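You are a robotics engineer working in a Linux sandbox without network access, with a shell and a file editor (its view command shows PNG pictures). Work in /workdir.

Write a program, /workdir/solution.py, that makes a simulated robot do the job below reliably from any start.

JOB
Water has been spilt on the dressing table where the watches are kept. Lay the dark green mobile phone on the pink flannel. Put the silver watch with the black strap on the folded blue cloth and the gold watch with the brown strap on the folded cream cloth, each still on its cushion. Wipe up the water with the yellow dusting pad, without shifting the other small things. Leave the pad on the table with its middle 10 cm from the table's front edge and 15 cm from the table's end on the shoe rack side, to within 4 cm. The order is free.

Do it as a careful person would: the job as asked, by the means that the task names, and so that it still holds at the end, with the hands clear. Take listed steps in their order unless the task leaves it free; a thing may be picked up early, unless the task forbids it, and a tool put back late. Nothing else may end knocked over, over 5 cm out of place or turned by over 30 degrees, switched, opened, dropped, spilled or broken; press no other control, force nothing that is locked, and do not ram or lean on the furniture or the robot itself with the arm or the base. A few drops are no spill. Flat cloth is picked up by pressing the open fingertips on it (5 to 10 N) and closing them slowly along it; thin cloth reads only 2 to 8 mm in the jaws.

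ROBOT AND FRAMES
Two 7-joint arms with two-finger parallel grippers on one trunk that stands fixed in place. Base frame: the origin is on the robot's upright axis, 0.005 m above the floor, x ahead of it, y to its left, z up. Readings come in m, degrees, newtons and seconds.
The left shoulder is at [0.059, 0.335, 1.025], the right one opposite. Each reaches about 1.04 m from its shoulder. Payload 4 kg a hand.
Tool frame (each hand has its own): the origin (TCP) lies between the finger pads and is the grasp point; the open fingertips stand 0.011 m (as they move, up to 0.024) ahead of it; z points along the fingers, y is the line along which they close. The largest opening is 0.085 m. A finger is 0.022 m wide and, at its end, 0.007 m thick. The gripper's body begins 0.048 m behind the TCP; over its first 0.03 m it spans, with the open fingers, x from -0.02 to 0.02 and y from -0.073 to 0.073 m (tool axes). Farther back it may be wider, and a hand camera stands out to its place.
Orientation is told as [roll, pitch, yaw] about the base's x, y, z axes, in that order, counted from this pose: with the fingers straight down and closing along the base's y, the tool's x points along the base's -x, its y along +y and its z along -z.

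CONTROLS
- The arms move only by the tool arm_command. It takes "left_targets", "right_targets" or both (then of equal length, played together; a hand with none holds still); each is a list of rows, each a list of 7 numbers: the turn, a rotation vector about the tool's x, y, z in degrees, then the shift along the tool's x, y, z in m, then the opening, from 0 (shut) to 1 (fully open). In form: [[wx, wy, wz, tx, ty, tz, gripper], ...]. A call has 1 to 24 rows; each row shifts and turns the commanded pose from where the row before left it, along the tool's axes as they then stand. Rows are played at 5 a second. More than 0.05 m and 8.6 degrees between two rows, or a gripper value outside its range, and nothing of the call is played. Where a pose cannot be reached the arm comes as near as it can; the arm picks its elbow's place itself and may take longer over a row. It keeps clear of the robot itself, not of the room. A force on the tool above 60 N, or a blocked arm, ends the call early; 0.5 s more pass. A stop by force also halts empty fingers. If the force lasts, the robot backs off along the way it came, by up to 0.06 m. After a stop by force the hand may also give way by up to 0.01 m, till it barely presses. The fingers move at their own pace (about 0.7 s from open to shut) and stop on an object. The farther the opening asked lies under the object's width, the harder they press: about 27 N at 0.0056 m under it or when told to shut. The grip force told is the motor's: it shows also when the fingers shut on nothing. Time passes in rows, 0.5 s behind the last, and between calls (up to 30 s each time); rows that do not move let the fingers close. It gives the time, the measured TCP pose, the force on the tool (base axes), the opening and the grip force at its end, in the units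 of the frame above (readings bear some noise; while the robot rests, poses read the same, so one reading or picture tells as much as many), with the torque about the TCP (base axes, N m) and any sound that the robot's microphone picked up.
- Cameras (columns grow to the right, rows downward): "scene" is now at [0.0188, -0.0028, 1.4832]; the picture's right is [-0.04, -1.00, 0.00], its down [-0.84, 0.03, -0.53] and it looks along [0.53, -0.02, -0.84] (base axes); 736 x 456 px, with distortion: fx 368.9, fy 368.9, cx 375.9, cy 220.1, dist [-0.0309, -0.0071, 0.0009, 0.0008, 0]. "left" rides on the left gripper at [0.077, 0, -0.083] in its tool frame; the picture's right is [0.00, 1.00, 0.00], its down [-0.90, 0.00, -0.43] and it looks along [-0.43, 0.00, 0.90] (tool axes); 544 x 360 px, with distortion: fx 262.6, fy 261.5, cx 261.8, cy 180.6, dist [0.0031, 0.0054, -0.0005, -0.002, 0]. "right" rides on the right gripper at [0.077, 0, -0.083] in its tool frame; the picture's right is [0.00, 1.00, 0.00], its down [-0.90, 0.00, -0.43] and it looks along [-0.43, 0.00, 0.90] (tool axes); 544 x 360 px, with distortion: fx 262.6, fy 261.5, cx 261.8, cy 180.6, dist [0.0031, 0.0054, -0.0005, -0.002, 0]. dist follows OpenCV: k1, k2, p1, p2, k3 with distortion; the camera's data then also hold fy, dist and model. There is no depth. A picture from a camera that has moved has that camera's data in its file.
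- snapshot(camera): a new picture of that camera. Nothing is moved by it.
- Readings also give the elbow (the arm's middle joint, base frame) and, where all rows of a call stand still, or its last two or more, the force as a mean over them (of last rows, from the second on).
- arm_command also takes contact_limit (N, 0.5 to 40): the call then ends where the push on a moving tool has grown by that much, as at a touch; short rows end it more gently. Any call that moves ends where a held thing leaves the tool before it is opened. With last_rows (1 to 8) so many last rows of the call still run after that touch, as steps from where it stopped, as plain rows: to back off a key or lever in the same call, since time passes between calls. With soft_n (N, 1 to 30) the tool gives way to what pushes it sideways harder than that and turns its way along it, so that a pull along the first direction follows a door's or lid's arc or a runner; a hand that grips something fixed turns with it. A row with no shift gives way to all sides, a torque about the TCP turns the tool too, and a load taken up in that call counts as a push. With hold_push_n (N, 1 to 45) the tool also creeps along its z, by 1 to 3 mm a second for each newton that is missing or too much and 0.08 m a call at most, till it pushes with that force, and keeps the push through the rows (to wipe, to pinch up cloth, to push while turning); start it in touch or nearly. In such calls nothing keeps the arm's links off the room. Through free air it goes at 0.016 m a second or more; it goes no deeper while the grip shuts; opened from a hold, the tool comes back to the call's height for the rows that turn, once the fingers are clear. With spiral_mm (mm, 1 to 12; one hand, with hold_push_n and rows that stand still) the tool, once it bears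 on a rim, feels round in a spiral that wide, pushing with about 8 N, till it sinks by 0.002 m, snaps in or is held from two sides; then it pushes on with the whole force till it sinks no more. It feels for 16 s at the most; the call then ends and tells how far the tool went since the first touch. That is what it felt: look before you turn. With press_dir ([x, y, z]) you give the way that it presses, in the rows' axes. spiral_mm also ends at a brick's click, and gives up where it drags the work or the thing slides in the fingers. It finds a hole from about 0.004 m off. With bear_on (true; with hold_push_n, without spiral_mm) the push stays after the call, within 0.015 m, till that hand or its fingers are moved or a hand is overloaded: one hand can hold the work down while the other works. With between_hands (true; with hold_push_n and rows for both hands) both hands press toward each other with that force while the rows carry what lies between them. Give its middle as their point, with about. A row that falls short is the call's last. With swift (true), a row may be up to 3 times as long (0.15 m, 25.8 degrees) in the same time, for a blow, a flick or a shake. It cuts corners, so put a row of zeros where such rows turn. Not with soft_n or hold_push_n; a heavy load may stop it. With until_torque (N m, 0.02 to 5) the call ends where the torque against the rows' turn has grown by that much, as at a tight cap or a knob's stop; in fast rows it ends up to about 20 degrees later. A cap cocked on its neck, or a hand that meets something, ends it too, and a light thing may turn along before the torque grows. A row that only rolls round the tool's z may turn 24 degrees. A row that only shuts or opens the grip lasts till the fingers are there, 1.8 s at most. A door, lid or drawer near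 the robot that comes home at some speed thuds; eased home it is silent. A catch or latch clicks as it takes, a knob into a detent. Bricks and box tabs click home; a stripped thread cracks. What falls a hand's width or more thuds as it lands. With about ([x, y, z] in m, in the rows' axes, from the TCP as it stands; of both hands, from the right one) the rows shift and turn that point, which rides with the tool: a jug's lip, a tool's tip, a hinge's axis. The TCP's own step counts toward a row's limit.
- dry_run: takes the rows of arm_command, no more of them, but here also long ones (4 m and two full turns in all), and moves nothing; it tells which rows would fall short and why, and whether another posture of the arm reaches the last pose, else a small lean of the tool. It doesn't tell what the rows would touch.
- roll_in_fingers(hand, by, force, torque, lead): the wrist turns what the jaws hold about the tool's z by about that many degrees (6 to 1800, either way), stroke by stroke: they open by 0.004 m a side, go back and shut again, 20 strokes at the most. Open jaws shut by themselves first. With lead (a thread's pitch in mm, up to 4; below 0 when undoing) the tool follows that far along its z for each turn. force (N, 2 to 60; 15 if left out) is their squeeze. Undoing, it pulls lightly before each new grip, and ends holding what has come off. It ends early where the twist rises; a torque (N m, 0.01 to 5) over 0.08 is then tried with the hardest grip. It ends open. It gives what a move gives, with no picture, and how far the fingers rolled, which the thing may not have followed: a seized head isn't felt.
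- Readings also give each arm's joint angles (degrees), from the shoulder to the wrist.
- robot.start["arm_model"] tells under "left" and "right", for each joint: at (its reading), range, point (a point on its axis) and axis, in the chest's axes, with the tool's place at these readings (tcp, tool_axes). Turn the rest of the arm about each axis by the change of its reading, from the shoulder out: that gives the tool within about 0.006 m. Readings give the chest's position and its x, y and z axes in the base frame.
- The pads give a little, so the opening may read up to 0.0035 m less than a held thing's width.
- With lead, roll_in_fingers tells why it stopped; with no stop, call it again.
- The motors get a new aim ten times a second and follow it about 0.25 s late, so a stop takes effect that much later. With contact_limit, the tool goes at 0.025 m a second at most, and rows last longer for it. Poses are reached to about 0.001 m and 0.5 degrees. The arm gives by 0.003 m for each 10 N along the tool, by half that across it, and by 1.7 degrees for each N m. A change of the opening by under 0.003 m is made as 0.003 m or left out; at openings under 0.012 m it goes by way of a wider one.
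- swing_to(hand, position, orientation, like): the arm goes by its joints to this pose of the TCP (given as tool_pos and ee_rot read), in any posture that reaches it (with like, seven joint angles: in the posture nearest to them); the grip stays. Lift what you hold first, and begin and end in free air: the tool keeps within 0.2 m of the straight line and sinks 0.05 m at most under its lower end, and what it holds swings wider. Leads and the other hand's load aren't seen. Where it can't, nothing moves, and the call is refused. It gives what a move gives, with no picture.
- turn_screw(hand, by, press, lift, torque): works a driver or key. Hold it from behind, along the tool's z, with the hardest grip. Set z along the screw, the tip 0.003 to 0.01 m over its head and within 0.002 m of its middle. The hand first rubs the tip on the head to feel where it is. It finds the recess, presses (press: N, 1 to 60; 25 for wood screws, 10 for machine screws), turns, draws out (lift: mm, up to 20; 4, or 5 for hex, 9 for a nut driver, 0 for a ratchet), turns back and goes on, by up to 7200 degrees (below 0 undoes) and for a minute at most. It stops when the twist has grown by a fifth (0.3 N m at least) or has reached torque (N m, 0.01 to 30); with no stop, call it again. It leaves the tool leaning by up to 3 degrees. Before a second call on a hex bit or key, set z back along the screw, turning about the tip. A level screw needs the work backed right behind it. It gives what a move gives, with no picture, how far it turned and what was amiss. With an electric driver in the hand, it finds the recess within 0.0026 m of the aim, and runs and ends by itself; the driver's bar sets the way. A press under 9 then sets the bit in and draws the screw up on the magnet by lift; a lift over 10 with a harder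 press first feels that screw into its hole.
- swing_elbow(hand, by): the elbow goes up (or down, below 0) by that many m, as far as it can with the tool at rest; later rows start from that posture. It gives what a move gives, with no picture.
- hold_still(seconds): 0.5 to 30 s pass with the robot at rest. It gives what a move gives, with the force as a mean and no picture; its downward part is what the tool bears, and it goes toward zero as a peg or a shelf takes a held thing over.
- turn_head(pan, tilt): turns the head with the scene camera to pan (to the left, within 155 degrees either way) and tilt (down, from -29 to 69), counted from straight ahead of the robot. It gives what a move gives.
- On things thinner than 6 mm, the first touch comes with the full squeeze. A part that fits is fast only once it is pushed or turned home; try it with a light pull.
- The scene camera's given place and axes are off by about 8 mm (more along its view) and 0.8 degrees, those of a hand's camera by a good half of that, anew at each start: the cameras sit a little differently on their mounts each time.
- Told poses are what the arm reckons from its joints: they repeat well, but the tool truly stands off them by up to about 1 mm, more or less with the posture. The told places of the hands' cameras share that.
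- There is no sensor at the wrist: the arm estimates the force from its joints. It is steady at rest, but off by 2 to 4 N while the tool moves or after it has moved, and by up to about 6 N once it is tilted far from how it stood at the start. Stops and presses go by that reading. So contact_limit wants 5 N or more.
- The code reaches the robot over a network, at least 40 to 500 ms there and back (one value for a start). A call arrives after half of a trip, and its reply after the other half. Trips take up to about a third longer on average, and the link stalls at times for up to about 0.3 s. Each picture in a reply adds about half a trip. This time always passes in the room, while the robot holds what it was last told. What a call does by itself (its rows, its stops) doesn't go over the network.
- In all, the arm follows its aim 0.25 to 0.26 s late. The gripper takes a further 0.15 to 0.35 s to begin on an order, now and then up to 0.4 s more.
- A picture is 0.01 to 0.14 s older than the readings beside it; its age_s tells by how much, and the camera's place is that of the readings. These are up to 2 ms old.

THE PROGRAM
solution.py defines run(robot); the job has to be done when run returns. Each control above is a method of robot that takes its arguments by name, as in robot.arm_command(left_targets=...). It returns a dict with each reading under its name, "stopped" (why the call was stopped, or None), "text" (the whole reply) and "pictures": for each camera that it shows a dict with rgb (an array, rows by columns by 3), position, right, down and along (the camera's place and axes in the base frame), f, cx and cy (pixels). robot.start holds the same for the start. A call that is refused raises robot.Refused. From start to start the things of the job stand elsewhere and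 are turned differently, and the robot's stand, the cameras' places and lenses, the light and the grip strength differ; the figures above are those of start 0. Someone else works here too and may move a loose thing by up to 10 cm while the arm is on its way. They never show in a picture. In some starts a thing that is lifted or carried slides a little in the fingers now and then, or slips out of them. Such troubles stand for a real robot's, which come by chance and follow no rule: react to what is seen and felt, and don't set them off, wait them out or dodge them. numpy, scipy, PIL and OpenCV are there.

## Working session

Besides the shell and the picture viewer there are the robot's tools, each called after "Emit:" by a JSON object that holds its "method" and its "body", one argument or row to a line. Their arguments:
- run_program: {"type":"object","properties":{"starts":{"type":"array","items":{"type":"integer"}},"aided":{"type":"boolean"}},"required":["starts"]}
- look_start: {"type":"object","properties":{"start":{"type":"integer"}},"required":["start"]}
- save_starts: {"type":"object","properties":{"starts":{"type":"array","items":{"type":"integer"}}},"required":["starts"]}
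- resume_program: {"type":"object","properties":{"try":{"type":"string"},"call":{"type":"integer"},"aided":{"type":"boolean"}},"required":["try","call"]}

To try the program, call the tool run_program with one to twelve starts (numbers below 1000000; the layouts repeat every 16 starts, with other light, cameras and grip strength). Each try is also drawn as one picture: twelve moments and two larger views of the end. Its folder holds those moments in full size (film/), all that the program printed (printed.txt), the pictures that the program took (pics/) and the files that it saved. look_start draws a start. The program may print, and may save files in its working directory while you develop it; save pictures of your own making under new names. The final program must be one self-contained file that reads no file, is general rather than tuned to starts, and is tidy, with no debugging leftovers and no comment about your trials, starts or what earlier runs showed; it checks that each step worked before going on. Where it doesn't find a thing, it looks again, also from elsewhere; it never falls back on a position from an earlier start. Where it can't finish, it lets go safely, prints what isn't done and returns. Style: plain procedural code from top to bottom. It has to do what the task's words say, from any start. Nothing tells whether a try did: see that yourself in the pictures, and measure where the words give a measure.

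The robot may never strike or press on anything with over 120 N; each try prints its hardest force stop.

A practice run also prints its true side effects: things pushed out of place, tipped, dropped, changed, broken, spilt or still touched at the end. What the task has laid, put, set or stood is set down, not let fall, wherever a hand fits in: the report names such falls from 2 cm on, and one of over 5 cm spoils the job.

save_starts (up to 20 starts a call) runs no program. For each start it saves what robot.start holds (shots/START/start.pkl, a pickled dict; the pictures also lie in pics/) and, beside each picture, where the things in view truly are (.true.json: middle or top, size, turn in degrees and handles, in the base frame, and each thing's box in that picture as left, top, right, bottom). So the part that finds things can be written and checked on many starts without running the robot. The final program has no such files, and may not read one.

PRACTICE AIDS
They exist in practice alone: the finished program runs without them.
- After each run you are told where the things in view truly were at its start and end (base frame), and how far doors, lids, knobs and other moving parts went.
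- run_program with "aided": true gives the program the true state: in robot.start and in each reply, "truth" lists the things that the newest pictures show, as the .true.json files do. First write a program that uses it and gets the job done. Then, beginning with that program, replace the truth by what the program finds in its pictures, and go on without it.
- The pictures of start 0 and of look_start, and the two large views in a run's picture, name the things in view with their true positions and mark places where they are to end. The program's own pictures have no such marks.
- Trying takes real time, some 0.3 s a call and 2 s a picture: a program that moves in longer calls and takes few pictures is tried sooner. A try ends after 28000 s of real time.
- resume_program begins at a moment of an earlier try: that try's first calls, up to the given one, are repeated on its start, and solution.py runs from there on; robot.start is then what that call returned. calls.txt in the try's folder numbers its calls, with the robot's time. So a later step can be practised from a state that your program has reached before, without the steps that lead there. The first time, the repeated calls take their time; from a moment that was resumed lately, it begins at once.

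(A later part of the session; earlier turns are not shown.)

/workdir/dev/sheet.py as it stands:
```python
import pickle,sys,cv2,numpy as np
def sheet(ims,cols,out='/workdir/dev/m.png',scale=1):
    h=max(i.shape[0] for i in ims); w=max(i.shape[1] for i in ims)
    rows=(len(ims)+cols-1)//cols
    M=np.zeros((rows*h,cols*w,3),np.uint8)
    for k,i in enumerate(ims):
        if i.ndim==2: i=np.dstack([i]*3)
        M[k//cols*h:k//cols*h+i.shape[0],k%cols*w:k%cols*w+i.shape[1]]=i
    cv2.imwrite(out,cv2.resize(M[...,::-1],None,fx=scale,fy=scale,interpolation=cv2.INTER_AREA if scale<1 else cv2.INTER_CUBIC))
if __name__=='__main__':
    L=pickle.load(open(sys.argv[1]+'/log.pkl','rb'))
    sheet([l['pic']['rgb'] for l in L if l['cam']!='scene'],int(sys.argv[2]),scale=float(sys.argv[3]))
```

View /workdir/dev/m.png

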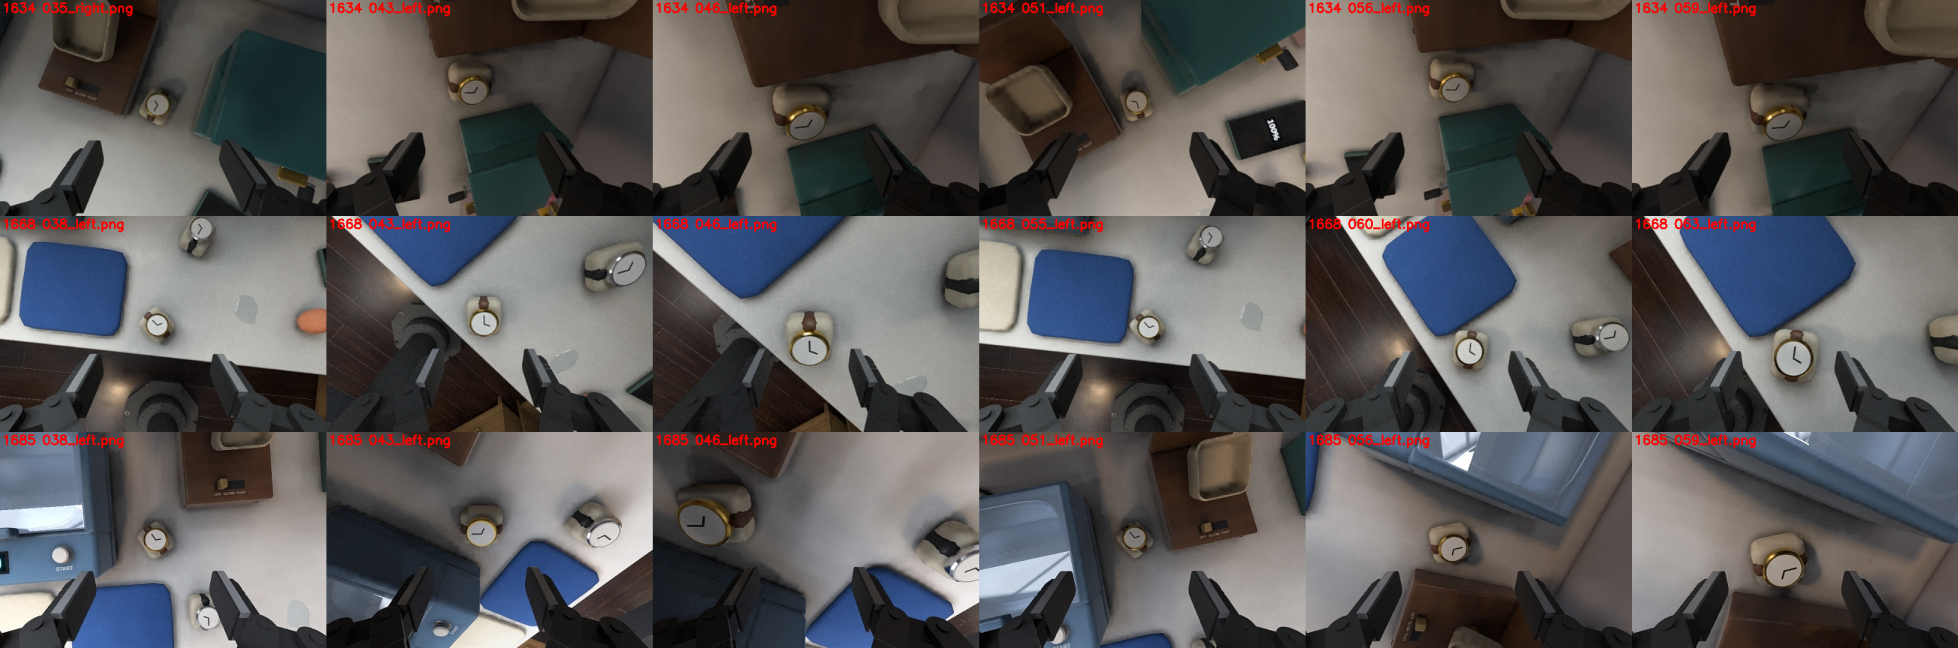

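```bash
cd /workdir && python3 - <<'EOF'
import sys,glob
sys.path.insert(0,'dev')
from sheet import sheet
import cv2
ims=[]
for s,a,n in ((1791,23,12),(1617,23,12),(1736,23,6),(1702,17,6)):
    pics=sorted(glob.glob(f'runs/017_start{s}/pics/*.png'))[3:]
    for p in pics[a:a+n]:
        im=cv2.resize(cv2.imread(p)[...,::-1],(544,360)).copy()
        cv2.putText(im,f'{s} '+p.split('/')[-1],(3,20),0,0.7,(255,0,0),2); ims.append(im)
sheet(ims,6,scale=0.6)
for s,a,b in ((1791,94,140),(1736,94,116),(1702,62,84)):
    print(s,' | '.join(l.strip().replace('arm_command','a') for l in open(f'runs/017_start{s}/calls.txt').readlines()[a:b]))
EOF
```

```text
1791 95 269.5 s snapshot | 96 271.2 s dry_run | 97 274.1 s a | 98 276.9 s a | 99 277.2 s snapshot | 100 281.4 s a | 101 281.7 s snapshot | 102 286.1 s a | 103 288.1 s a | 104 292.9 s a | 105 295.0 s a | 106 297.1 s a | 107 299.8 s a | 108 300.1 s snapshot | 109 301.9 s dry_run | 110 305.3 s a | 111 308.9 s a | 112 309.3 s snapshot | 113 313.6 s a | 114 313.9 s snapshot | 115 318.3 s a | 116 320.4 s a | 117 326.8 s a | 118 328.9 s a | 119 331.0 s a | 120 334.4 s a | 121 334.7 s snapshot | 122 336.6 s dry_run | 123 339.3 s a | 124 343.1 s a | 125 343.5 s snapshot | 126 348.0 s a | 127 348.4 s snapshot | 128 352.8 s a | 129 354.7 s a | 130 360.7 s a | 131 364.6 s a | 132 364.9 s snapshot | 133 368.5 s a | 134 370.4 s a | 135 372.8 s a | 136 374.4 s a | 137 374.7 s snapshot | 138 379.6 s a | 139 381.0 s swing_to | 140 385.1 s a
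1736 95 255.7 s snapshot | 96 257.2 s dry_run | 97 258.8 s a | 98 261.8 s a | 99 262.0 s snapshot | 100 266.2 s a | 101 266.5 s snapshot | 102 271.5 s a | 103 273.6 s a | 104 282.9 s a | 105 288.5 s a | 106 294.2 s a | 107 296.7 s a | 108 297.0 s snapshot | 109 300.6 s a | 110 303.9 s a | 111 306.1 s a | 112 307.6 s a | 113 307.8 s snapshot | 114 313.3 s a | 115 315.4 s swing_to | 116 318.7 s a
1702 63 145.2 s a | 64 145.2 s snapshot | 65 146.6 s dry_run | 66 147.7 s a | 67 147.8 s snapshot | 68 149.3 s dry_run | 69 153.4 s a | 70 155.8 s a | 71 155.9 s snapshot | 72 159.8 s a | 73 159.9 s snapshot | 74 163.8 s a | 75 166.2 s a | 76 169.3 s a | 77 171.9 s a | 78 173.7 s a | 79 175.6 s a | 80 180.4 s a | 81 180.4 s snapshot | 82 185.2 s a | 83 185.3 s snapshot | 84 190.8 s a
```

View /workdir/dev/m.png

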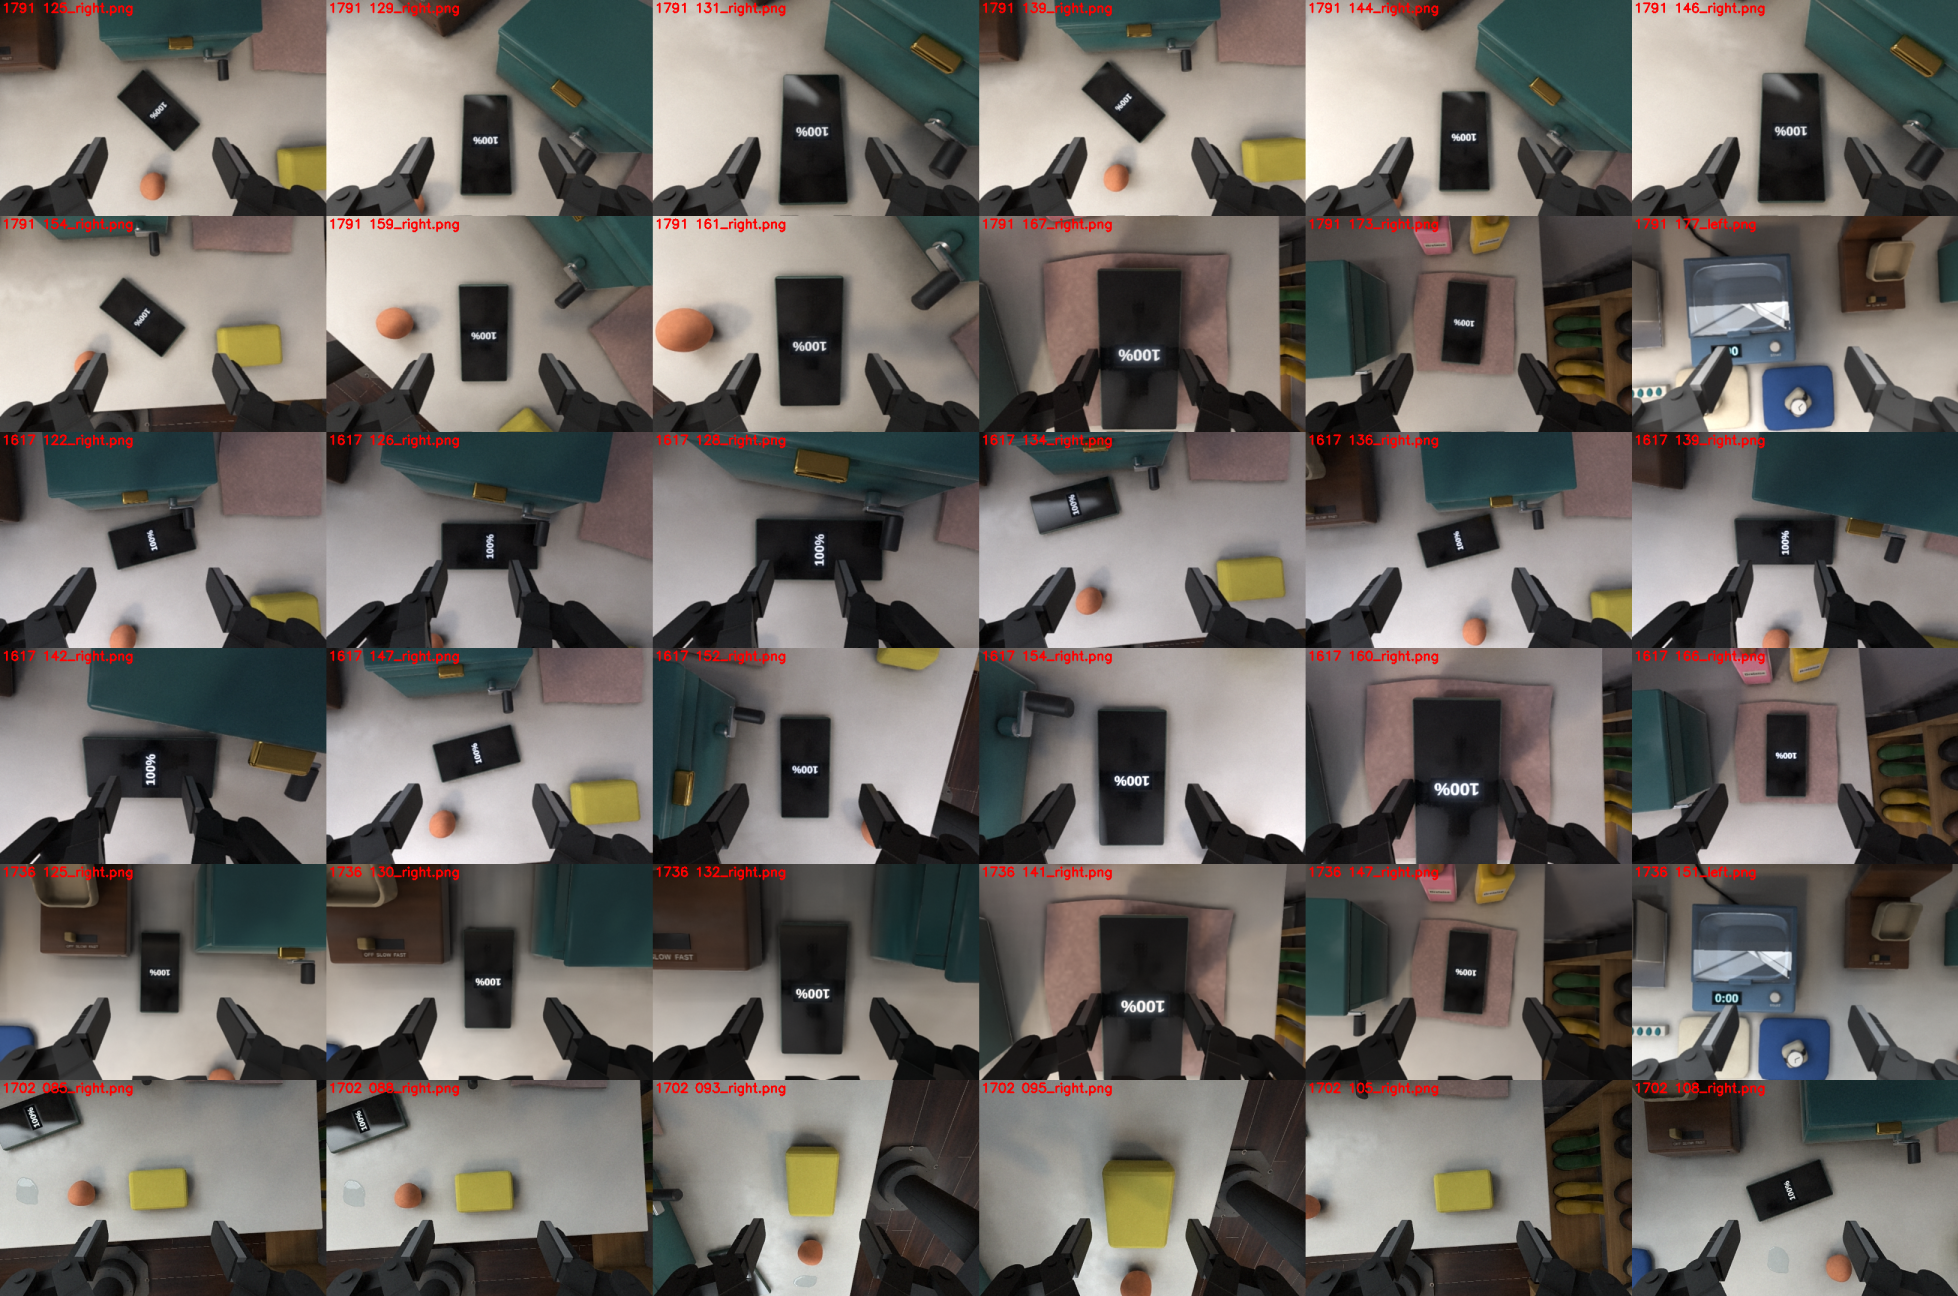

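Emit:
{"method": "run_program", "body": {
  "starts": [1610,1627,1644,1661,20010,30011,40012,50013,60002,70006,80008,90009]
}}

```text
start 1610: the program ran to its end; ended at 330 s after 130 calls; force stops 0; side effects: none; picture: runs/018_start1610/film.png
truly, at the start (base frame, m): mobile phone middle [0.692, -0.081, 0.766], turned 4.0 degrees; make-up flannel middle [0.848, -0.343, 0.764], its own corners [[0.761, -0.427, 0.764], [0.928, -0.43, 0.764], [0.932, -0.262, 0.764], [0.765, -0.26, 0.764]], 100% lying open; automatic watch on its cushion middle [0.714, 0.127, 0.781], turned -158.0 degrees; polishing cloth middle [0.549, 0.315, 0.767], turned 4.0 degrees; automatic watch on its cushion middle [0.535, 0.109, 0.781], turned 93.0 degrees; polishing cloth middle [0.535, 0.505, 0.767], turned 4.0 degrees; dusting pad middle [0.576, -0.214, 0.776]; dressing table top [0.714, 0.608, 0.761], turned 4.0 degrees; make-up sponge middle [0.566, -0.087, 0.779]; ultrasonic cleaner start button middle [0.683, 0.365, 0.853], slid to -0.0 (shut 0.0, open 0.004); musical jewel box crank middle [0.764, -0.186, 0.797], turned to 0.0 degrees (shut 0.0, open 360.0); musical jewel box lid middle [0.84, -0.115, 0.852], turned to -0.0 degrees (shut 0.0, open 100.0); watch winder power switch middle [0.778, 0.165, 0.809], slid to 0.0 (shut 0.0, open 0.028); ultrasonic cleaner lid middle [0.77, 0.431, 0.855], turned to -0.0 degrees (shut 0.0, open 100.0); ultrasonic cleaner middle [0.748, 0.43, 0.806], turned -86.0 degrees; musical jewel box middle [0.849, -0.115, 0.806], turned -86.0 degrees
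truly, at the end (base frame, m): mobile phone middle [0.847, -0.346, 0.771], turned 90.0 degrees; make-up flannel middle [0.848, -0.343, 0.764], its own corners [[0.761, -0.427, 0.764], [0.928, -0.43, 0.764], [0.932, -0.262, 0.764], [0.765, -0.26, 0.764]], 100% lying open; automatic watch on its cushion middle [0.542, 0.314, 0.793], turned -158.0 degrees; polishing cloth middle [0.549, 0.315, 0.767], turned 4.0 degrees; automatic watch on its cushion middle [0.53, 0.506, 0.793], turned 95.0 degrees; polishing cloth middle [0.535, 0.505, 0.767], turned 4.0 degrees; dusting pad middle [0.597, -0.348, 0.776]; dressing table top [0.714, 0.608, 0.761], turned 4.0 degrees; ultrasonic cleaner start button middle [0.683, 0.365, 0.853], slid to -0.0 (shut 0.0, open 0.004); stand of gel nail tips middle [0.564, 0.672, 0.771], turned -86.0 degrees; ultrasonic cleaner lid middle [0.77, 0.431, 0.855], turned to -0.0 degrees (shut 0.0, open 100.0); ultrasonic cleaner middle [0.748, 0.43, 0.806], turned -86.0 degrees; nail lamp start button middle [0.764, 0.681, 0.865], slid to -0.0 (shut 0.0, open 0.004)
truly, parts that move: ultrasonic cleaner start button slides from 0 (shut) to 4 (open) mm: -0 at the start, -0 to -0 on the way, -0 at the end; musical jewel box crank turns from 0 (shut) to 360 (open) degrees: 0 at the start, 0 to 0 on the way, 0 at the end; musical jewel box lid turns from 0 (shut) to 100 (open) degrees: -0 at the start, -0 to -0 on the way, -0 at the end; watch winder power switch slides from 0 (shut) to 28 (open) mm: 0 at the start, 0 to 0 on the way, 0 at the end; ultrasonic cleaner lid turns from 0 (shut) to 100 (open) degrees: -0 at the start, -0 to -0 on the way, -0 at the end; nail lamp start button slides from 0 (shut) to 4 (open) mm: -0 at the start, -0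 to -0 on the way, -0 at the end; watch winder cup turns from 0 (shut) to 360 (open) degrees: -0 at the start, -0 to -0 on the way, -0 at the end; right dressing chest jewellery drawer slides from 0 (shut) to 360 (open) mm: 0 at the start, 0 to 0 on the way, 0 at the end

start 1627: the program ran to its end; ended at 421 s after 176 calls; force stops 0; side effects: none; picture: runs/018_start1627/film.png
truly, at the start (base frame, m): mobile phone middle [0.687, -0.152, 0.757], turned 169.0 degrees; make-up flannel middle [0.806, -0.493, 0.756], its own corners [[0.709, -0.567, 0.756], [0.875, -0.589, 0.756], [0.899, -0.423, 0.756], [0.733, -0.402, 0.756]], 100% lying open; automatic watch on its cushion middle [0.644, 0.035, 0.772], turned -76.0 degrees; polishing cloth middle [0.585, 0.195, 0.759], turned -3.0 degrees; automatic watch on its cushion middle [0.534, 0.016, 0.772], turned -10.0 degrees; polishing cloth middle [0.594, 0.385, 0.759], turned -3.0 degrees; dusting pad middle [0.55, -0.334, 0.768]; dressing table top [0.783, 0.466, 0.753], turned -3.0 degrees; ultrasonic cleaner start button middle [0.724, 0.229, 0.845], slid to -0.0 (shut 0.0, open 0.004); make-up sponge middle [0.555, -0.207, 0.771]; ultrasonic cleaner lid middle [0.819, 0.285, 0.847], turned to -0.0 degrees (shut 0.0, open 100.0); ultrasonic cleaner middle [0.796, 0.286, 0.798], turned -93.0 degrees; watch winder power switch middle [0.795, 0.019, 0.801], slid to 0.0 (shut 0.0, open 0.028); musical jewel box crank middle [0.74, -0.328, 0.789], turned to 0.0 degrees (shut 0.0, open 360.0); watch winder cup middle [0.862, 0.002, 0.833], turned to -0.0 degrees (shut 0.0, open 360.0); musical jewel box lid middle [0.825, -0.266, 0.844], turned to -0.0 degrees (shut 0.0, open 100.0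)
truly, at the end (base frame, m): mobile phone middle [0.809, -0.492, 0.762], turned 80.0 degrees; make-up flannel middle [0.806, -0.493, 0.755], its own corners [[0.709, -0.567, 0.756], [0.875, -0.589, 0.756], [0.899, -0.423, 0.756], [0.733, -0.402, 0.756]], 100% lying open; automatic watch on its cushion middle [0.582, 0.197, 0.784], turned -75.0 degrees; polishing cloth middle [0.585, 0.195, 0.759], turned -3.0 degrees; automatic watch on its cushion middle [0.592, 0.387, 0.784], turned -30.0 degrees; polishing cloth middle [0.594, 0.385, 0.759], turned -3.0 degrees; dusting pad middle [0.557, -0.477, 0.768]; dressing table top [0.783, 0.466, 0.753], turned -3.0 degrees; stand of gel nail tips middle [0.642, 0.548, 0.763], turned -93.0 degrees; stand of gel nail tips middle [0.648, 0.673, 0.763], turned -93.0 degrees; make-up sponge middle [0.555, -0.207, 0.771]; blusher compact lid middle [0.581, 0.761, 0.772], turned to -0.0 degrees (shut 0.0, open 100.0); musical jewel box crank middle [0.74, -0.328, 0.789], turned to 0.0 degrees (shut 0.0, open 360.0); ultrasonic cleaner start button middle [0.724, 0.229, 0.845], slid to -0.0 (shut 0.0, open 0.004); blusher compact middle [0.582, 0.761, 0.76], turned -100.0 degrees
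truly, parts that move: ultrasonic cleaner start button slides from 0 (shut) to 4 (open) mm: -0 at the start, -0 to -0 on the way, -0 at the end; ultrasonic cleaner lid turns from 0 (shut) to 100 (open) degrees: -0 at the start, -0 to -0 on the way, -0 at the end; watch winder power switch slides from 0 (shut) to 28 (open) mm: 0 at the start, 0 to 0 on the way, 0 at the end; musical jewel box crank turns from 0 (shut) to 360 (open) degrees: 0 at the start, 0 to 0 on the way, 0 at the end; watch winder cup turns from 0 (shut) to 360 (open) degrees: -0 at the start, -0 to -0 on the way, -0 at the end; musical jewel box lid turns from 0 (shut) to 100 (open) degrees: -0 at the start, -0 to -0 on the way, -0 at the end; blusher compact lid turns from 0 (shut) to 100 (open) degrees: -0 at the start, -0 to -0 on the way, -0 at the end; nail lamp start button slides from 0 (shut) to 4 (open) mm: -0 at the start, -0 to -0 on the way, -0 at the end

start 1644: the program ran to its end; ended at 346 s after 140 calls; force stops 0; side effects: none; picture: runs/018_start1644/film.png
truly, at the start (base frame, m): mobile phone middle [0.703, -0.244, 0.756], turned -1.0 degrees; make-up flannel middle [0.833, -0.439, 0.755], its own corners [[0.74, -0.517, 0.755], [0.906, -0.532, 0.755], [0.924, -0.366, 0.755], [0.757, -0.35, 0.755]], 100% lying open; automatic watch on its cushion middle [0.69, 0.178, 0.771], turned -177.0 degrees; polishing cloth middle [0.571, 0.216, 0.758], turned -91.0 degrees; automatic watch on its cushion middle [0.584, 0.081, 0.771], turned -94.0 degrees; polishing cloth middle [0.588, 0.43, 0.758], turned 0.0 degrees; dusting pad middle [0.572, -0.289, 0.767]; dressing table top [0.774, 0.519, 0.752], turned 0.0 degrees; make-up sponge middle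 [0.572, -0.162, 0.77]; musical jewel box crank middle [0.761, -0.277, 0.788], turned to 0.0 degrees (shut 0.0, open 360.0); watch winder power switch middle [0.803, 0.073, 0.8], slid to 0.0 (shut 0.0, open 0.028); musical jewel box lid middle [0.844, -0.212, 0.843], turned to -0.0 degrees (shut 0.0, open 100.0); musical jewel box middle [0.853, -0.212, 0.797], turned -90.0 degrees; ultrasonic cleaner lid middle [0.816, 0.339, 0.846], turned to -0.0 degrees (shut 0.0, open 100.0); ultrasonic cleaner middle [0.794, 0.339, 0.797], turned -90.0 degrees; watch winder cup middle [0.87, 0.058, 0.833], turned to -0.0 degrees (shut 0.0, open 360.0)
truly, at the end (base frame, m): mobile phone middle [0.836, -0.436, 0.762], turned -95.0 degrees; make-up flannel middle [0.833, -0.439, 0.755], its own corners [[0.74, -0.517, 0.755], [0.906, -0.532, 0.755], [0.924, -0.366, 0.755], [0.757, -0.35, 0.755]], 100% lying open; automatic watch on its cushion middle [0.571, 0.21, 0.783], turned -175.0 degrees; polishing cloth middle [0.571, 0.216, 0.758], turned -91.0 degrees; automatic watch on its cushion middle [0.587, 0.43, 0.783], turned -95.0 degrees; polishing cloth middle [0.588, 0.43, 0.758], turned 0.0 degrees; dusting pad middle [0.582, -0.429, 0.767]; dressing table top [0.774, 0.519, 0.752], turned 0.0 degrees; stand of gel nail tips middle [0.629, 0.595, 0.762], turned -90.0 degrees; ultrasonic cleaner start button middle [0.724, 0.279, 0.844], slid to -0.0 (shut 0.0, open 0.004); stand of gel nail tips middle [0.63, 0.72, 0.762], turned -90.0 degrees
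truly, parts that move: musical jewel box crank turns from 0 (shut) to 360 (open) degrees: 0 at the start, 0 to 0 on the way, 0 at the end; watch winder power switch slides from 0 (shut) to 28 (open) mm: 0 at the start, 0 to 0 on the way, 0 at the end; musical jewel box lid turns from 0 (shut) to 100 (open) degrees: -0 at the start, -0 to -0 on the way, -0 at the end; ultrasonic cleaner lid turns from 0 (shut) to 100 (open) degrees: -0 at the start, -0 to -0 on the way, -0 at the end; watch winder cup turns from 0 (shut) to 360 (open) degrees: -0 at the start, -0 to -0 on the way, -0 at the end; right dressing chest jewellery drawer slides from 0 (shut) to 360 (open) mm: 0 at the start, 0 to 0 on the way, 0 at the end; ultrasonic cleaner start button slides from 0 (shut) to 4 (open) mm: -0 at the start, -0 to -0 on the way, -0 at the end; nail lamp start button slides from 0 (shut) to 4 (open) mm: -0 at the start, -0 to -0 on the way, -0 at the end

start 1661: the program ran to its end; ended at 344 s after 130 calls; force stops 0; side effects: none; picture: runs/018_start1661/film.png
truly, at the start (base frame, m): mobile phone middle [0.708, -0.187, 0.768], turned -10.0 degrees; make-up flannel middle [0.811, -0.46, 0.767], its own corners [[0.711, -0.529, 0.767], [0.875, -0.56, 0.767], [0.908, -0.396, 0.767], [0.743, -0.365, 0.767]], 100% lying open; automatic watch on its cushion middle [0.718, 0.123, 0.783], turned -28.0 degrees; polishing cloth middle [0.595, 0.209, 0.77], turned 87.0 degrees; automatic watch on its cushion middle [0.546, 0.075, 0.783], turned -132.0 degrees; polishing cloth middle [0.612, 0.431, 0.77], turned 74.0 degrees; dusting pad middle [0.564, -0.288, 0.779]; dressing table top [0.838, 0.499, 0.764], turned -6.0 degrees; make-up sponge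 middle [0.576, -0.161, 0.782]; ultrasonic cleaner start button middle [0.767, 0.265, 0.856], slid to -0.0 (shut 0.0, open 0.004); musical jewel box crank middle [0.754, -0.292, 0.8], turned to 0.0 degrees (shut 0.0, open 360.0); watch winder power switch middle [0.827, 0.052, 0.812], slid to 0.0 (shut 0.0, open 0.028); musical jewel box lid middle [0.842, -0.235, 0.855], turned to -0.0 degrees (shut 0.0, open 100.0); ultrasonic cleaner lid middle [0.864, 0.315, 0.858], turned to -0.0 degrees (shut 0.0, open 100.0); ultrasonic cleaner middle [0.842, 0.318, 0.809], turned -96.0 degrees; watch winder cup middle [0.893, 0.031, 0.845], turned to -0.0 degrees (shut 0.0, open 360.0)
truly, at the end (base frame, m): mobile phone middle [0.813, -0.463, 0.773], turned 80.0 degrees; make-up flannel middle [0.811, -0.46, 0.767], its own corners [[0.711, -0.529, 0.767], [0.875, -0.56, 0.767], [0.908, -0.396, 0.767], [0.743, -0.365, 0.767]], 100% lying open; automatic watch on its cushion middle [0.594, 0.209, 0.795], turned -25.0 degrees; polishing cloth middle [0.595, 0.209, 0.77], turned 87.0 degrees; automatic watch on its cushion middle [0.613, 0.427, 0.795], turned -131.0 degrees; polishing cloth middle [0.612, 0.431, 0.77], turned 74.0 degrees; dusting pad middle [0.562, -0.425, 0.779]; dressing table top [0.838, 0.499, 0.764], turned -6.0 degrees; stand of gel nail tips middle [0.702, 0.588, 0.774], turned -96.0 degrees; ultrasonic cleaner start button middle [0.767, 0.265, 0.856], slid to -0.0 (shut 0.0, open 0.004)
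truly, parts that move: ultrasonic cleaner start button slides from 0 (shut) to 4 (open) mm: -0 at the start, -0 to -0 on the way, -0 at the end; musical jewel box crank turns from 0 (shut) to 360 (open) degrees: 0 at the start, 0 to 0 on the way, 0 at the end; watch winder power switch slides from 0 (shut) to 28 (open) mm: 0 at the start, 0 to 0 on the way, 0 at the end; musical jewel box lid turns from 0 (shut) to 100 (open) degrees: -0 at the start, -0 to -0 on the way, -0 at the end; ultrasonic cleaner lid turns from 0 (shut) to 100 (open) degrees: -0 at the start, -0 to -0 on the way, -0 at the end; watch winder cup turns from 0 (shut) to 360 (open) degrees: -0 at the start, -0 to -0 on the way, -0 at the end; nail lamp start button slides from 0 (shut) to 4 (open) mm: -0 at the start, -0 to -0 on the way, -0 at the end; right dressing chest jewellery drawer slides from 0 (shut) to 360 (open) mm: 0 at the start, 0 to 0 on the way, 0 at the end

start 20010: the program ran to its end; ended at 357 s after 130 calls; force stops 0; side effects: none; picture: runs/018_start20010/film.png
truly, at the start (base frame, m): mobile phone middle [0.692, -0.081, 0.761], turned 4.0 degrees; make-up flannel middle [0.848, -0.343, 0.76], its own corners [[0.761, -0.427, 0.76], [0.928, -0.43, 0.76], [0.932, -0.262, 0.76], [0.765, -0.26, 0.76]], 100% lying open; automatic watch on its cushion middle [0.714, 0.127, 0.776], turned -158.0 degrees; polishing cloth middle [0.549, 0.315, 0.763], turned 4.0 degrees; automatic watch on its cushion middle [0.535, 0.109, 0.776], turned 93.0 degrees; polishing cloth middle [0.535, 0.505, 0.763], turned 4.0 degrees; dusting pad middle [0.576, -0.214, 0.772]; dressing table top [0.714, 0.608, 0.757], turned 4.0 degrees; make-up sponge middle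 [0.566, -0.087, 0.775]; musical jewel box crank middle [0.764, -0.186, 0.793], turned to 0.0 degrees (shut 0.0, open 360.0); watch winder power switch middle [0.778, 0.165, 0.805], slid to 0.0 (shut 0.0, open 0.028); musical jewel box lid middle [0.84, -0.115, 0.848], turned to -0.0 degrees (shut 0.0, open 100.0); ultrasonic cleaner lid middle [0.77, 0.431, 0.851], turned to -0.0 degrees (shut 0.0, open 100.0); ultrasonic cleaner middle [0.748, 0.43, 0.802], turned -86.0 degrees; watch winder cup middle [0.846, 0.156, 0.838], turned to -0.0 degrees (shut 0.0, open 360.0); musical jewel box middle [0.849, -0.115, 0.802], turned -86.0 degrees
truly, at the end (base frame, m): mobile phone middle [0.849, -0.346, 0.766], turned 89.0 degrees; make-up flannel middle [0.848, -0.343, 0.76], its own corners [[0.761, -0.427, 0.76], [0.928, -0.43, 0.76], [0.932, -0.262, 0.76], [0.765, -0.26, 0.76]], 100% lying open; automatic watch on its cushion middle [0.549, 0.315, 0.788], turned -160.0 degrees; polishing cloth middle [0.549, 0.315, 0.763], turned 4.0 degrees; automatic watch on its cushion middle [0.534, 0.506, 0.788], turned 95.0 degrees; polishing cloth middle [0.535, 0.505, 0.763], turned 4.0 degrees; dusting pad middle [0.598, -0.354, 0.772]; dressing table top [0.714, 0.608, 0.757], turned 4.0 degrees; ultrasonic cleaner start button middle [0.683, 0.365, 0.849], slid to -0.0 (shut 0.0, open 0.004); stand of gel nail tips middle [0.564, 0.672, 0.767], turned -86.0 degrees; ultrasonic cleaner lid middle [0.77, 0.431, 0.851], turned to -0.0 degrees (shut 0.0, open 100.0); ultrasonic cleaner middle [0.748, 0.43, 0.802], turned -86.0 degrees; nail lamp start button middle [0.764, 0.681, 0.861], slid to -0.0 (shut 0.0, open 0.004)
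truly, parts that move: musical jewel box crank turns from 0 (shut) to 360 (open) degrees: 0 at the start, 0 to 0 on the way, 0 at the end; watch winder power switch slides from 0 (shut) to 28 (open) mm: 0 at the start, 0 to 0 on the way, 0 at the end; musical jewel box lid turns from 0 (shut) to 100 (open) degrees: -0 at the start, -0 to -0 on the way, -0 at the end; ultrasonic cleaner lid turns from 0 (shut) to 100 (open) degrees: -0 at the start, -0 to -0 on the way, -0 at the end; watch winder cup turns from 0 (shut) to 360 (open) degrees: -0 at the start, -0 to -0 on the way, -0 at the end; right dressing chest jewellery drawer slides from 0 (shut) to 360 (open) mm: 0 at the start, 0 to 0 on the way, 0 at the end; ultrasonic cleaner start button slides from 0 (shut) to 4 (open) mm: -0 at the start, -0 to -0 on the way, -0 at the end; nail lamp start button slides from 0 (shut) to 4 (open) mm: -0 at the start, -0 to -0 on the way, -0 at the end

start 30011: the program ran to its end; ended at 422 s after 186 calls; force stops 0; side effects: none; picture: runs/018_start30011/film.png
truly, at the start (base frame, m): mobile phone middle [0.687, -0.152, 0.757], turned 169.0 degrees; make-up flannel middle [0.806, -0.493, 0.755], its own corners [[0.709, -0.567, 0.755], [0.875, -0.589, 0.755], [0.899, -0.423, 0.755], [0.733, -0.402, 0.755]], 100% lying open; automatic watch on its cushion middle [0.644, 0.035, 0.772], turned -76.0 degrees; polishing cloth middle [0.585, 0.195, 0.758], turned -3.0 degrees; automatic watch on its cushion middle [0.534, 0.016, 0.772], turned -10.0 degrees; polishing cloth middle [0.594, 0.385, 0.758], turned -3.0 degrees; dusting pad middle [0.55, -0.334, 0.767]; dressing table top [0.783, 0.466, 0.752], turned -3.0 degrees; make-up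 sponge middle [0.555, -0.207, 0.771]; musical jewel box crank middle [0.74, -0.328, 0.788], turned to 0.0 degrees (shut 0.0, open 360.0); ultrasonic cleaner start button middle [0.724, 0.229, 0.844], slid to -0.0 (shut 0.0, open 0.004); musical jewel box lid middle [0.825, -0.266, 0.843], turned to -0.0 degrees (shut 0.0, open 100.0); watch winder power switch middle [0.795, 0.019, 0.8], slid to 0.0 (shut 0.0, open 0.028); musical jewel box middle [0.834, -0.267, 0.797], turned -93.0 degrees; watch winder cup middle [0.862, 0.002, 0.833], turned to -0.0 degrees (shut 0.0, open 360.0); ultrasonic cleaner lid middle [0.819, 0.285, 0.846], turned to -0.0 degrees (shut 0.0, open 100.0)
truly, at the end (base frame, m): mobile phone middle [0.81, -0.487, 0.762], turned 80.0 degrees; make-up flannel middle [0.806, -0.493, 0.755], its own corners [[0.709, -0.567, 0.755], [0.875, -0.589, 0.755], [0.899, -0.423, 0.755], [0.733, -0.402, 0.755]], 100% lying open; automatic watch on its cushion middle [0.584, 0.194, 0.784], turned -75.0 degrees; polishing cloth middle [0.585, 0.195, 0.758], turned -3.0 degrees; automatic watch on its cushion middle [0.593, 0.384, 0.784], turned -29.0 degrees; polishing cloth middle [0.594, 0.385, 0.758], turned -3.0 degrees; dusting pad middle [0.559, -0.469, 0.767]; dressing table top [0.783, 0.466, 0.752], turned -3.0 degrees; stand of gel nail tips middle [0.642, 0.548, 0.762], turned -93.0 degrees; stand of gel nail tips middle [0.648, 0.673, 0.762], turned -93.0 degrees; make-up sponge middle [0.555, -0.207, 0.771]; blusher compact lid middle [0.581, 0.761, 0.772], turned to -0.0 degrees (shut 0.0, open 100.0); musical jewel box crank middle [0.74, -0.328, 0.788], turned to 0.0 degrees (shut 0.0, open 360.0); ultrasonic cleaner start button middle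 [0.724, 0.229, 0.844], slid to -0.0 (shut 0.0, open 0.004); blusher compact middle [0.582, 0.761, 0.76], turned -100.0 degrees
truly, parts that move: musical jewel box crank turns from 0 (shut) to 360 (open) degrees: 0 at the start, 0 to 0 on the way, 0 at the end; ultrasonic cleaner start button slides from 0 (shut) to 4 (open) mm: -0 at the start, -0 to -0 on the way, -0 at the end; musical jewel box lid turns from 0 (shut) to 100 (open) degrees: -0 at the start, -0 to -0 on the way, -0 at the end; watch winder power switch slides from 0 (shut) to 28 (open) mm: 0 at the start, 0 to 0 on the way, 0 at the end; watch winder cup turns from 0 (shut) to 360 (open) degrees: -0 at the start, -0 to -0 on the way, -0 at the end; ultrasonic cleaner lid turns from 0 (shut) to 100 (open) degrees: -0 at the start, -0 to -0 on the way, -0 at the end; right dressing chest jewellery drawer slides from 0 (shut) to 360 (open) mm: 0 at the start, 0 to 0 on the way, 0 at the end; blusher compact lid turns from 0 (shut) to 100 (open) degrees: -0 at the start, -0 to -0 on the way, -0 at the end

start 40012: the program ran to its end; ended at 326 s after 140 calls; force stops 0; side effects: none; picture: runs/018_start40012/film.png
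truly, at the start (base frame, m): mobile phone middle [0.703, -0.244, 0.766], turned -1.0 degrees; make-up flannel middle [0.833, -0.439, 0.764], its own corners [[0.74, -0.517, 0.764], [0.906, -0.532, 0.764], [0.924, -0.366, 0.764], [0.757, -0.35, 0.764]], 100% lying open; automatic watch on its cushion middle [0.69, 0.178, 0.781], turned -177.0 degrees; polishing cloth middle [0.571, 0.216, 0.767], turned -91.0 degrees; automatic watch on its cushion middle [0.584, 0.081, 0.781], turned -94.0 degrees; polishing cloth middle [0.588, 0.43, 0.767], turned 0.0 degrees; dusting pad middle [0.572, -0.289, 0.777]; dressing table top [0.774, 0.519, 0.761], turned 0.0 degrees; make-up sponge middle [0.572, -0.162, 0.78]; musical jewel box crank middle [0.761, -0.277, 0.797], turned to 0.0 degrees (shut 0.0, open 360.0); ultrasonic cleaner start button middle [0.724, 0.279, 0.854], slid to -0.0 (shut 0.0, open 0.004); musical jewel box lid middle [0.844, -0.212, 0.852], turned to -0.0 degrees (shut 0.0, open 100.0); musical jewel box middle [0.853, -0.212, 0.806], turned -90.0 degrees
truly, at the end (base frame, m): mobile phone middle [0.838, -0.444, 0.771], turned -95.0 degrees; make-up flannel middle [0.833, -0.439, 0.764], its own corners [[0.74, -0.517, 0.764], [0.906, -0.532, 0.764], [0.924, -0.366, 0.764], [0.757, -0.35, 0.764]], 100% lying open; automatic watch on its cushion middle [0.57, 0.211, 0.793], turned -175.0 degrees; polishing cloth middle [0.571, 0.216, 0.767], turned -91.0 degrees; automatic watch on its cushion middle [0.59, 0.431, 0.793], turned -90.0 degrees; polishing cloth middle [0.588, 0.43, 0.767], turned 0.0 degrees; dusting pad middle [0.585, -0.43, 0.776]; dressing table top [0.774, 0.519, 0.761], turned 0.0 degrees; stand of gel nail tips middle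 [0.629, 0.595, 0.771], turned -90.0 degrees; ultrasonic cleaner start button middle [0.724, 0.279, 0.854], slid to -0.0 (shut 0.0, open 0.004); stand of gel nail tips middle [0.63, 0.72, 0.771], turned -90.0 degrees; nail lamp start button middle [0.829, 0.589, 0.866], slid to -0.0 (shut 0.0, open 0.004)
truly, parts that move: musical jewel box crank turns from 0 (shut) to 360 (open) degrees: 0 at the start, 0 to 0 on the way, 0 at the end; ultrasonic cleaner start button slides from 0 (shut) to 4 (open) mm: -0 at the start, -0 to -0 on the way, -0 at the end; musical jewel box lid turns from 0 (shut) to 100 (open) degrees: -0 at the start, -0 to -0 on the way, -0 at the end; nail lamp start button slides from 0 (shut) to 4 (open) mm: -0 at the start, -0 to -0 on the way, -0 at the end; ultrasonic cleaner lid turns from 0 (shut) to 100 (open) degrees: -0 at the start, -0 to -0 on the way, -0 at the end; watch winder power switch slides from 0 (shut) to 28 (open) mm: 0 at the start, 0 to 0 on the way, 0 at the end; watch winder cup turns from 0 (shut) to 360 (open) degrees: -0 at the start, -0 to -0 on the way, -0 at the end; right dressing chest jewellery drawer slides from 0 (shut) to 360 (open) mm: 0 at the start, 0 to 0 on the way, 0 at the end

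start 50013: the program ran to its end; ended at 331 s after 130 calls; force stops 0; side effects: none; picture: runs/018_start50013/film.png
truly, at the start (base frame, m): mobile phone middle [0.708, -0.187, 0.755], turned -10.0 degrees; make-up flannel middle [0.811, -0.46, 0.754], its own corners [[0.711, -0.529, 0.754], [0.875, -0.56, 0.754], [0.908, -0.396, 0.754], [0.743, -0.365, 0.754]], 100% lying open; automatic watch on its cushion middle [0.718, 0.123, 0.77], turned -28.0 degrees; polishing cloth middle [0.595, 0.209, 0.757], turned 87.0 degrees; automatic watch on its cushion middle [0.546, 0.075, 0.77], turned -132.0 degrees; polishing cloth middle [0.612, 0.431, 0.757], turned 74.0 degrees; dusting pad middle [0.564, -0.288, 0.766]; dressing table top [0.838, 0.499, 0.751], turned -6.0 degrees; make-up sponge middle [0.576, -0.161, 0.769]; ultrasonic cleaner start button middle [0.767, 0.265, 0.843], slid to -0.0 (shut 0.0, open 0.004); musical jewel box crank middle [0.754, -0.292, 0.787], turned to 0.0 degrees (shut 0.0, open 360.0); musical jewel box lid middle [0.842, -0.235, 0.842], turned to -0.0 degrees (shut 0.0, open 100.0); watch winder power switch middle [0.827, 0.052, 0.799], slid to 0.0 (shut 0.0, open 0.028); ultrasonic cleaner middle [0.842, 0.318, 0.796], turned -96.0 degrees; ultrasonic cleaner lid middle [0.864, 0.315, 0.845], turned to -0.0 degrees (shut 0.0, open 100.0); musical jewel box middle [0.851, -0.236, 0.796], turned -96.0 degrees
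truly, at the end (base frame, m): mobile phone middle [0.812, -0.461, 0.761], turned 80.0 degrees; make-up flannel middle [0.811, -0.46, 0.754], its own corners [[0.711, -0.529, 0.754], [0.875, -0.56, 0.754], [0.908, -0.396, 0.754], [0.743, -0.365, 0.754]], 100% lying open; automatic watch on its cushion middle [0.596, 0.211, 0.782], turned -25.0 degrees; polishing cloth middle [0.595, 0.209, 0.757], turned 87.0 degrees; automatic watch on its cushion middle [0.612, 0.431, 0.782], turned -130.0 degrees; polishing cloth middle [0.612, 0.431, 0.757], turned 74.0 degrees; dusting pad middle [0.565, -0.435, 0.766]; dressing table top [0.838, 0.499, 0.751], turned -6.0 degrees; stand of gel nail tips middle [0.702, 0.588, 0.761], turned -96.0 degrees
truly, parts that move: ultrasonic cleaner start button slides from 0 (shut) to 4 (open) mm: -0 at the start, -0 to -0 on the way, -0 at the end; musical jewel box crank turns from 0 (shut) to 360 (open) degrees: 0 at the start, 0 to 0 on the way, 0 at the end; musical jewel box lid turns from 0 (shut) to 100 (open) degrees: -0 at the start, -0 to -0 on the way, -0 at the end; watch winder power switch slides from 0 (shut) to 28 (open) mm: 0 at the start, 0 to 0 on the way, 0 at the end; ultrasonic cleaner lid turns from 0 (shut) to 100 (open) degrees: -0 at the start, -0 to -0 on the way, -0 at the end; watch winder cup turns from 0 (shut) to 360 (open) degrees: -0 at the start, -0 to -0 on the way, -0 at the end; nail lamp start button slides from 0 (shut) to 4 (open) mm: -0 at the start, -0 to -0 on the way, -0 at the end; right dressing chest jewellery drawer slides from 0 (shut) to 360 (open) mm: 0 at the start, 0 to 0 on the way, 0 at the end

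start 60002: the program ran to its end; ended at 309 s after 131 calls; force stops 0; side effects: none; picture: runs/018_start60002/film.png
truly, at the start (base frame, m): mobile phone middle [0.655, -0.223, 0.763], turned 169.0 degrees; make-up flannel middle [0.836, -0.429, 0.762], its own corners [[0.747, -0.511, 0.762], [0.914, -0.518, 0.762], [0.923, -0.351, 0.762], [0.756, -0.344, 0.762]], 100% lying open; automatic watch on its cushion middle [0.501, 0.1, 0.778], turned 117.0 degrees; polishing cloth middle [0.555, 0.237, 0.765], turned 2.0 degrees; automatic watch on its cushion middle [0.794, -0.041, 0.778], turned 81.0 degrees; polishing cloth middle [0.551, 0.45, 0.765], turned 91.0 degrees; dusting pad middle [0.568, -0.293, 0.774]; dressing table top [0.728, 0.525, 0.759], turned 2.0 degrees; ultrasonic cleaner start button middle [0.69, 0.283, 0.851], slid to -0.0 (shut 0.0, open 0.004); make-up sponge middle [0.562, -0.166, 0.777]; watch winder power switch middle [0.78, 0.08, 0.807], slid to 0.0 (shut 0.0, open 0.028); ultrasonic cleaner lid middle [0.779, 0.347, 0.853], turned to -0.0 degrees (shut 0.0, open 100.0); ultrasonic cleaner middle [0.757, 0.346, 0.804], turned -88.0 degrees; watch winder cup middle [0.848, 0.069, 0.84], turned to -0.0 degrees (shut 0.0, open 360.0); musical jewel box crank middle [0.756, -0.271, 0.795], turned to 0.0 degrees (shut 0.0, open 360.0); watch winder middle [0.842, 0.069, 0.821], turned -88.0 degrees
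truly, at the end (base frame, m): mobile phone middle [0.837, -0.429, 0.769], turned -95.0 degrees; make-up flannel middle [0.836, -0.429, 0.762], its own corners [[0.747, -0.511, 0.762], [0.914, -0.518, 0.762], [0.923, -0.351, 0.762], [0.756, -0.344, 0.762]], 100% lying open; automatic watch on its cushion middle [0.553, 0.24, 0.79], turned 120.0 degrees; polishing cloth middle [0.555, 0.237, 0.765], turned 2.0 degrees; automatic watch on its cushion middle [0.55, 0.45, 0.79], turned 136.0 degrees; polishing cloth middle [0.551, 0.45, 0.765], turned 91.0 degrees; dusting pad middle [0.583, -0.432, 0.774]; dressing table top [0.728, 0.525, 0.759], turned 2.0 degrees; stand of gel nail tips middle [0.58, 0.593, 0.769], turned -88.0 degrees; ultrasonic cleaner start button middle [0.69, 0.283, 0.851], slid to -0.0 (shut 0.0, open 0.004); nail lamp start button middle [0.78, 0.597, 0.863], slid to -0.0 (shut 0.0, open 0.004); stand of gel nail tips middle [0.574, 0.718, 0.769], turned -88.0 degrees; ultrasonic cleaner lid middle [0.779, 0.347, 0.853], turned to -0.0 degrees (shut 0.0, open 100.0); ultrasonic cleaner middle [0.757, 0.346, 0.804], turned -88.0 degrees; blusher compact lid middle [0.5, 0.8, 0.779], turned to -0.0 degrees (shut 0.0, open 100.0); make-up sponge middle [0.562, -0.166, 0.777]
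truly, parts that move: ultrasonic cleaner start button slides from 0 (shut) to 4 (open) mm: -0 at the start, -0 to -0 on the way, -0 at the end; watch winder power switch slides from 0 (shut) to 28 (open) mm: 0 at the start, 0 to 0 on the way, 0 at the end; ultrasonic cleaner lid turns from 0 (shut) to 100 (open) degrees: -0 at the start, -0 to -0 on the way, -0 at the end; watch winder cup turns from 0 (shut) to 360 (open) degrees: -0 at the start, -0 to -0 on the way, -0 at the end; musical jewel box crank turns from 0 (shut) to 360 (open) degrees: 0 at the start, 0 to 0 on the way, 0 at the end; nail lamp start button slides from 0 (shut) to 4 (open) mm: -0 at the start, -0 to -0 on the way, -0 at the end; blusher compact lid turns from 0 (shut) to 100 (open) degrees: -0 at the start, -0 to -0 on the way, -0 at the end; musical jewel box lid turns from 0 (shut) to 100 (open) degrees: -0 at the start, -0 to -0 on the way, -0 at the end

start 70006: the program ran to its end; ended at 422 s after 185 calls; force stops 0; side effects: none; picture: runs/018_start70006/film.png
truly, at the start (base frame, m): mobile phone middle [0.727, -0.064, 0.76], turned 21.0 degrees; make-up flannel middle [0.878, -0.405, 0.758], its own corners [[0.791, -0.489, 0.758], [0.958, -0.492, 0.758], [0.963, -0.325, 0.758], [0.796, -0.322, 0.758]], 100% lying open; automatic watch on its cushion middle [0.637, 0.126, 0.775], turned 127.0 degrees; polishing cloth middle [0.549, 0.261, 0.761], turned 0.0 degrees; automatic watch on its cushion middle [0.522, 0.063, 0.775], turned -123.0 degrees; polishing cloth middle [0.549, 0.447, 0.761], turned -83.0 degrees; dusting pad middle [0.606, -0.275, 0.771]; dressing table top [0.747, 0.546, 0.756], turned 4.0 degrees; ultrasonic cleaner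 start button middle [0.715, 0.303, 0.848], slid to -0.0 (shut 0.0, open 0.004); make-up sponge middle [0.597, -0.149, 0.774]; musical jewel box crank middle [0.794, -0.248, 0.791], turned to 0.0 degrees (shut 0.0, open 360.0); ultrasonic cleaner lid middle [0.803, 0.369, 0.849], turned to -0.0 degrees (shut 0.0, open 100.0); ultrasonic cleaner middle [0.78, 0.368, 0.801], turned -86.0 degrees; musical jewel box lid middle [0.871, -0.177, 0.846], turned to -0.0 degrees (shut 0.0, open 100.0); watch winder power switch middle [0.81, 0.103, 0.803], slid to 0.0 (shut 0.0, open 0.028); musical jewel box middle [0.88, -0.177, 0.8], turned -86.0 degrees
truly, at the end (base frame, m): mobile phone middle [0.878, -0.408, 0.765], turned 85.0 degrees; make-up flannel middle [0.878, -0.405, 0.758], its own corners [[0.791, -0.489, 0.758], [0.958, -0.492, 0.758], [0.963, -0.325, 0.758], [0.796, -0.322, 0.758]], 100% lying open; automatic watch on its cushion middle [0.549, 0.26, 0.787], turned 130.0 degrees; polishing cloth middle [0.549, 0.261, 0.761], turned 0.0 degrees; automatic watch on its cushion middle [0.551, 0.444, 0.787], turned -120.0 degrees; polishing cloth middle [0.549, 0.447, 0.761], turned -83.0 degrees; dusting pad middle [0.628, -0.411, 0.771]; dressing table top [0.747, 0.546, 0.756], turned 4.0 degrees; stand of gel nail tips middle [0.597, 0.611, 0.765], turned -86.0 degrees; ultrasonic cleaner start button middle [0.715, 0.303, 0.848], slid to -0.0 (shut 0.0, open 0.004); stand of gel nail tips middle [0.589, 0.736, 0.765], turned -86.0 degrees; nail lamp start button middle [0.797, 0.62, 0.86], slid to -0.0 (shut 0.0, open 0.004); ultrasonic cleaner lid middle [0.803, 0.369, 0.849], turned to -0.0 degrees (shut 0.0, open 100.0); ultrasonic cleaner middle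 [0.78, 0.368, 0.801], turned -86.0 degrees
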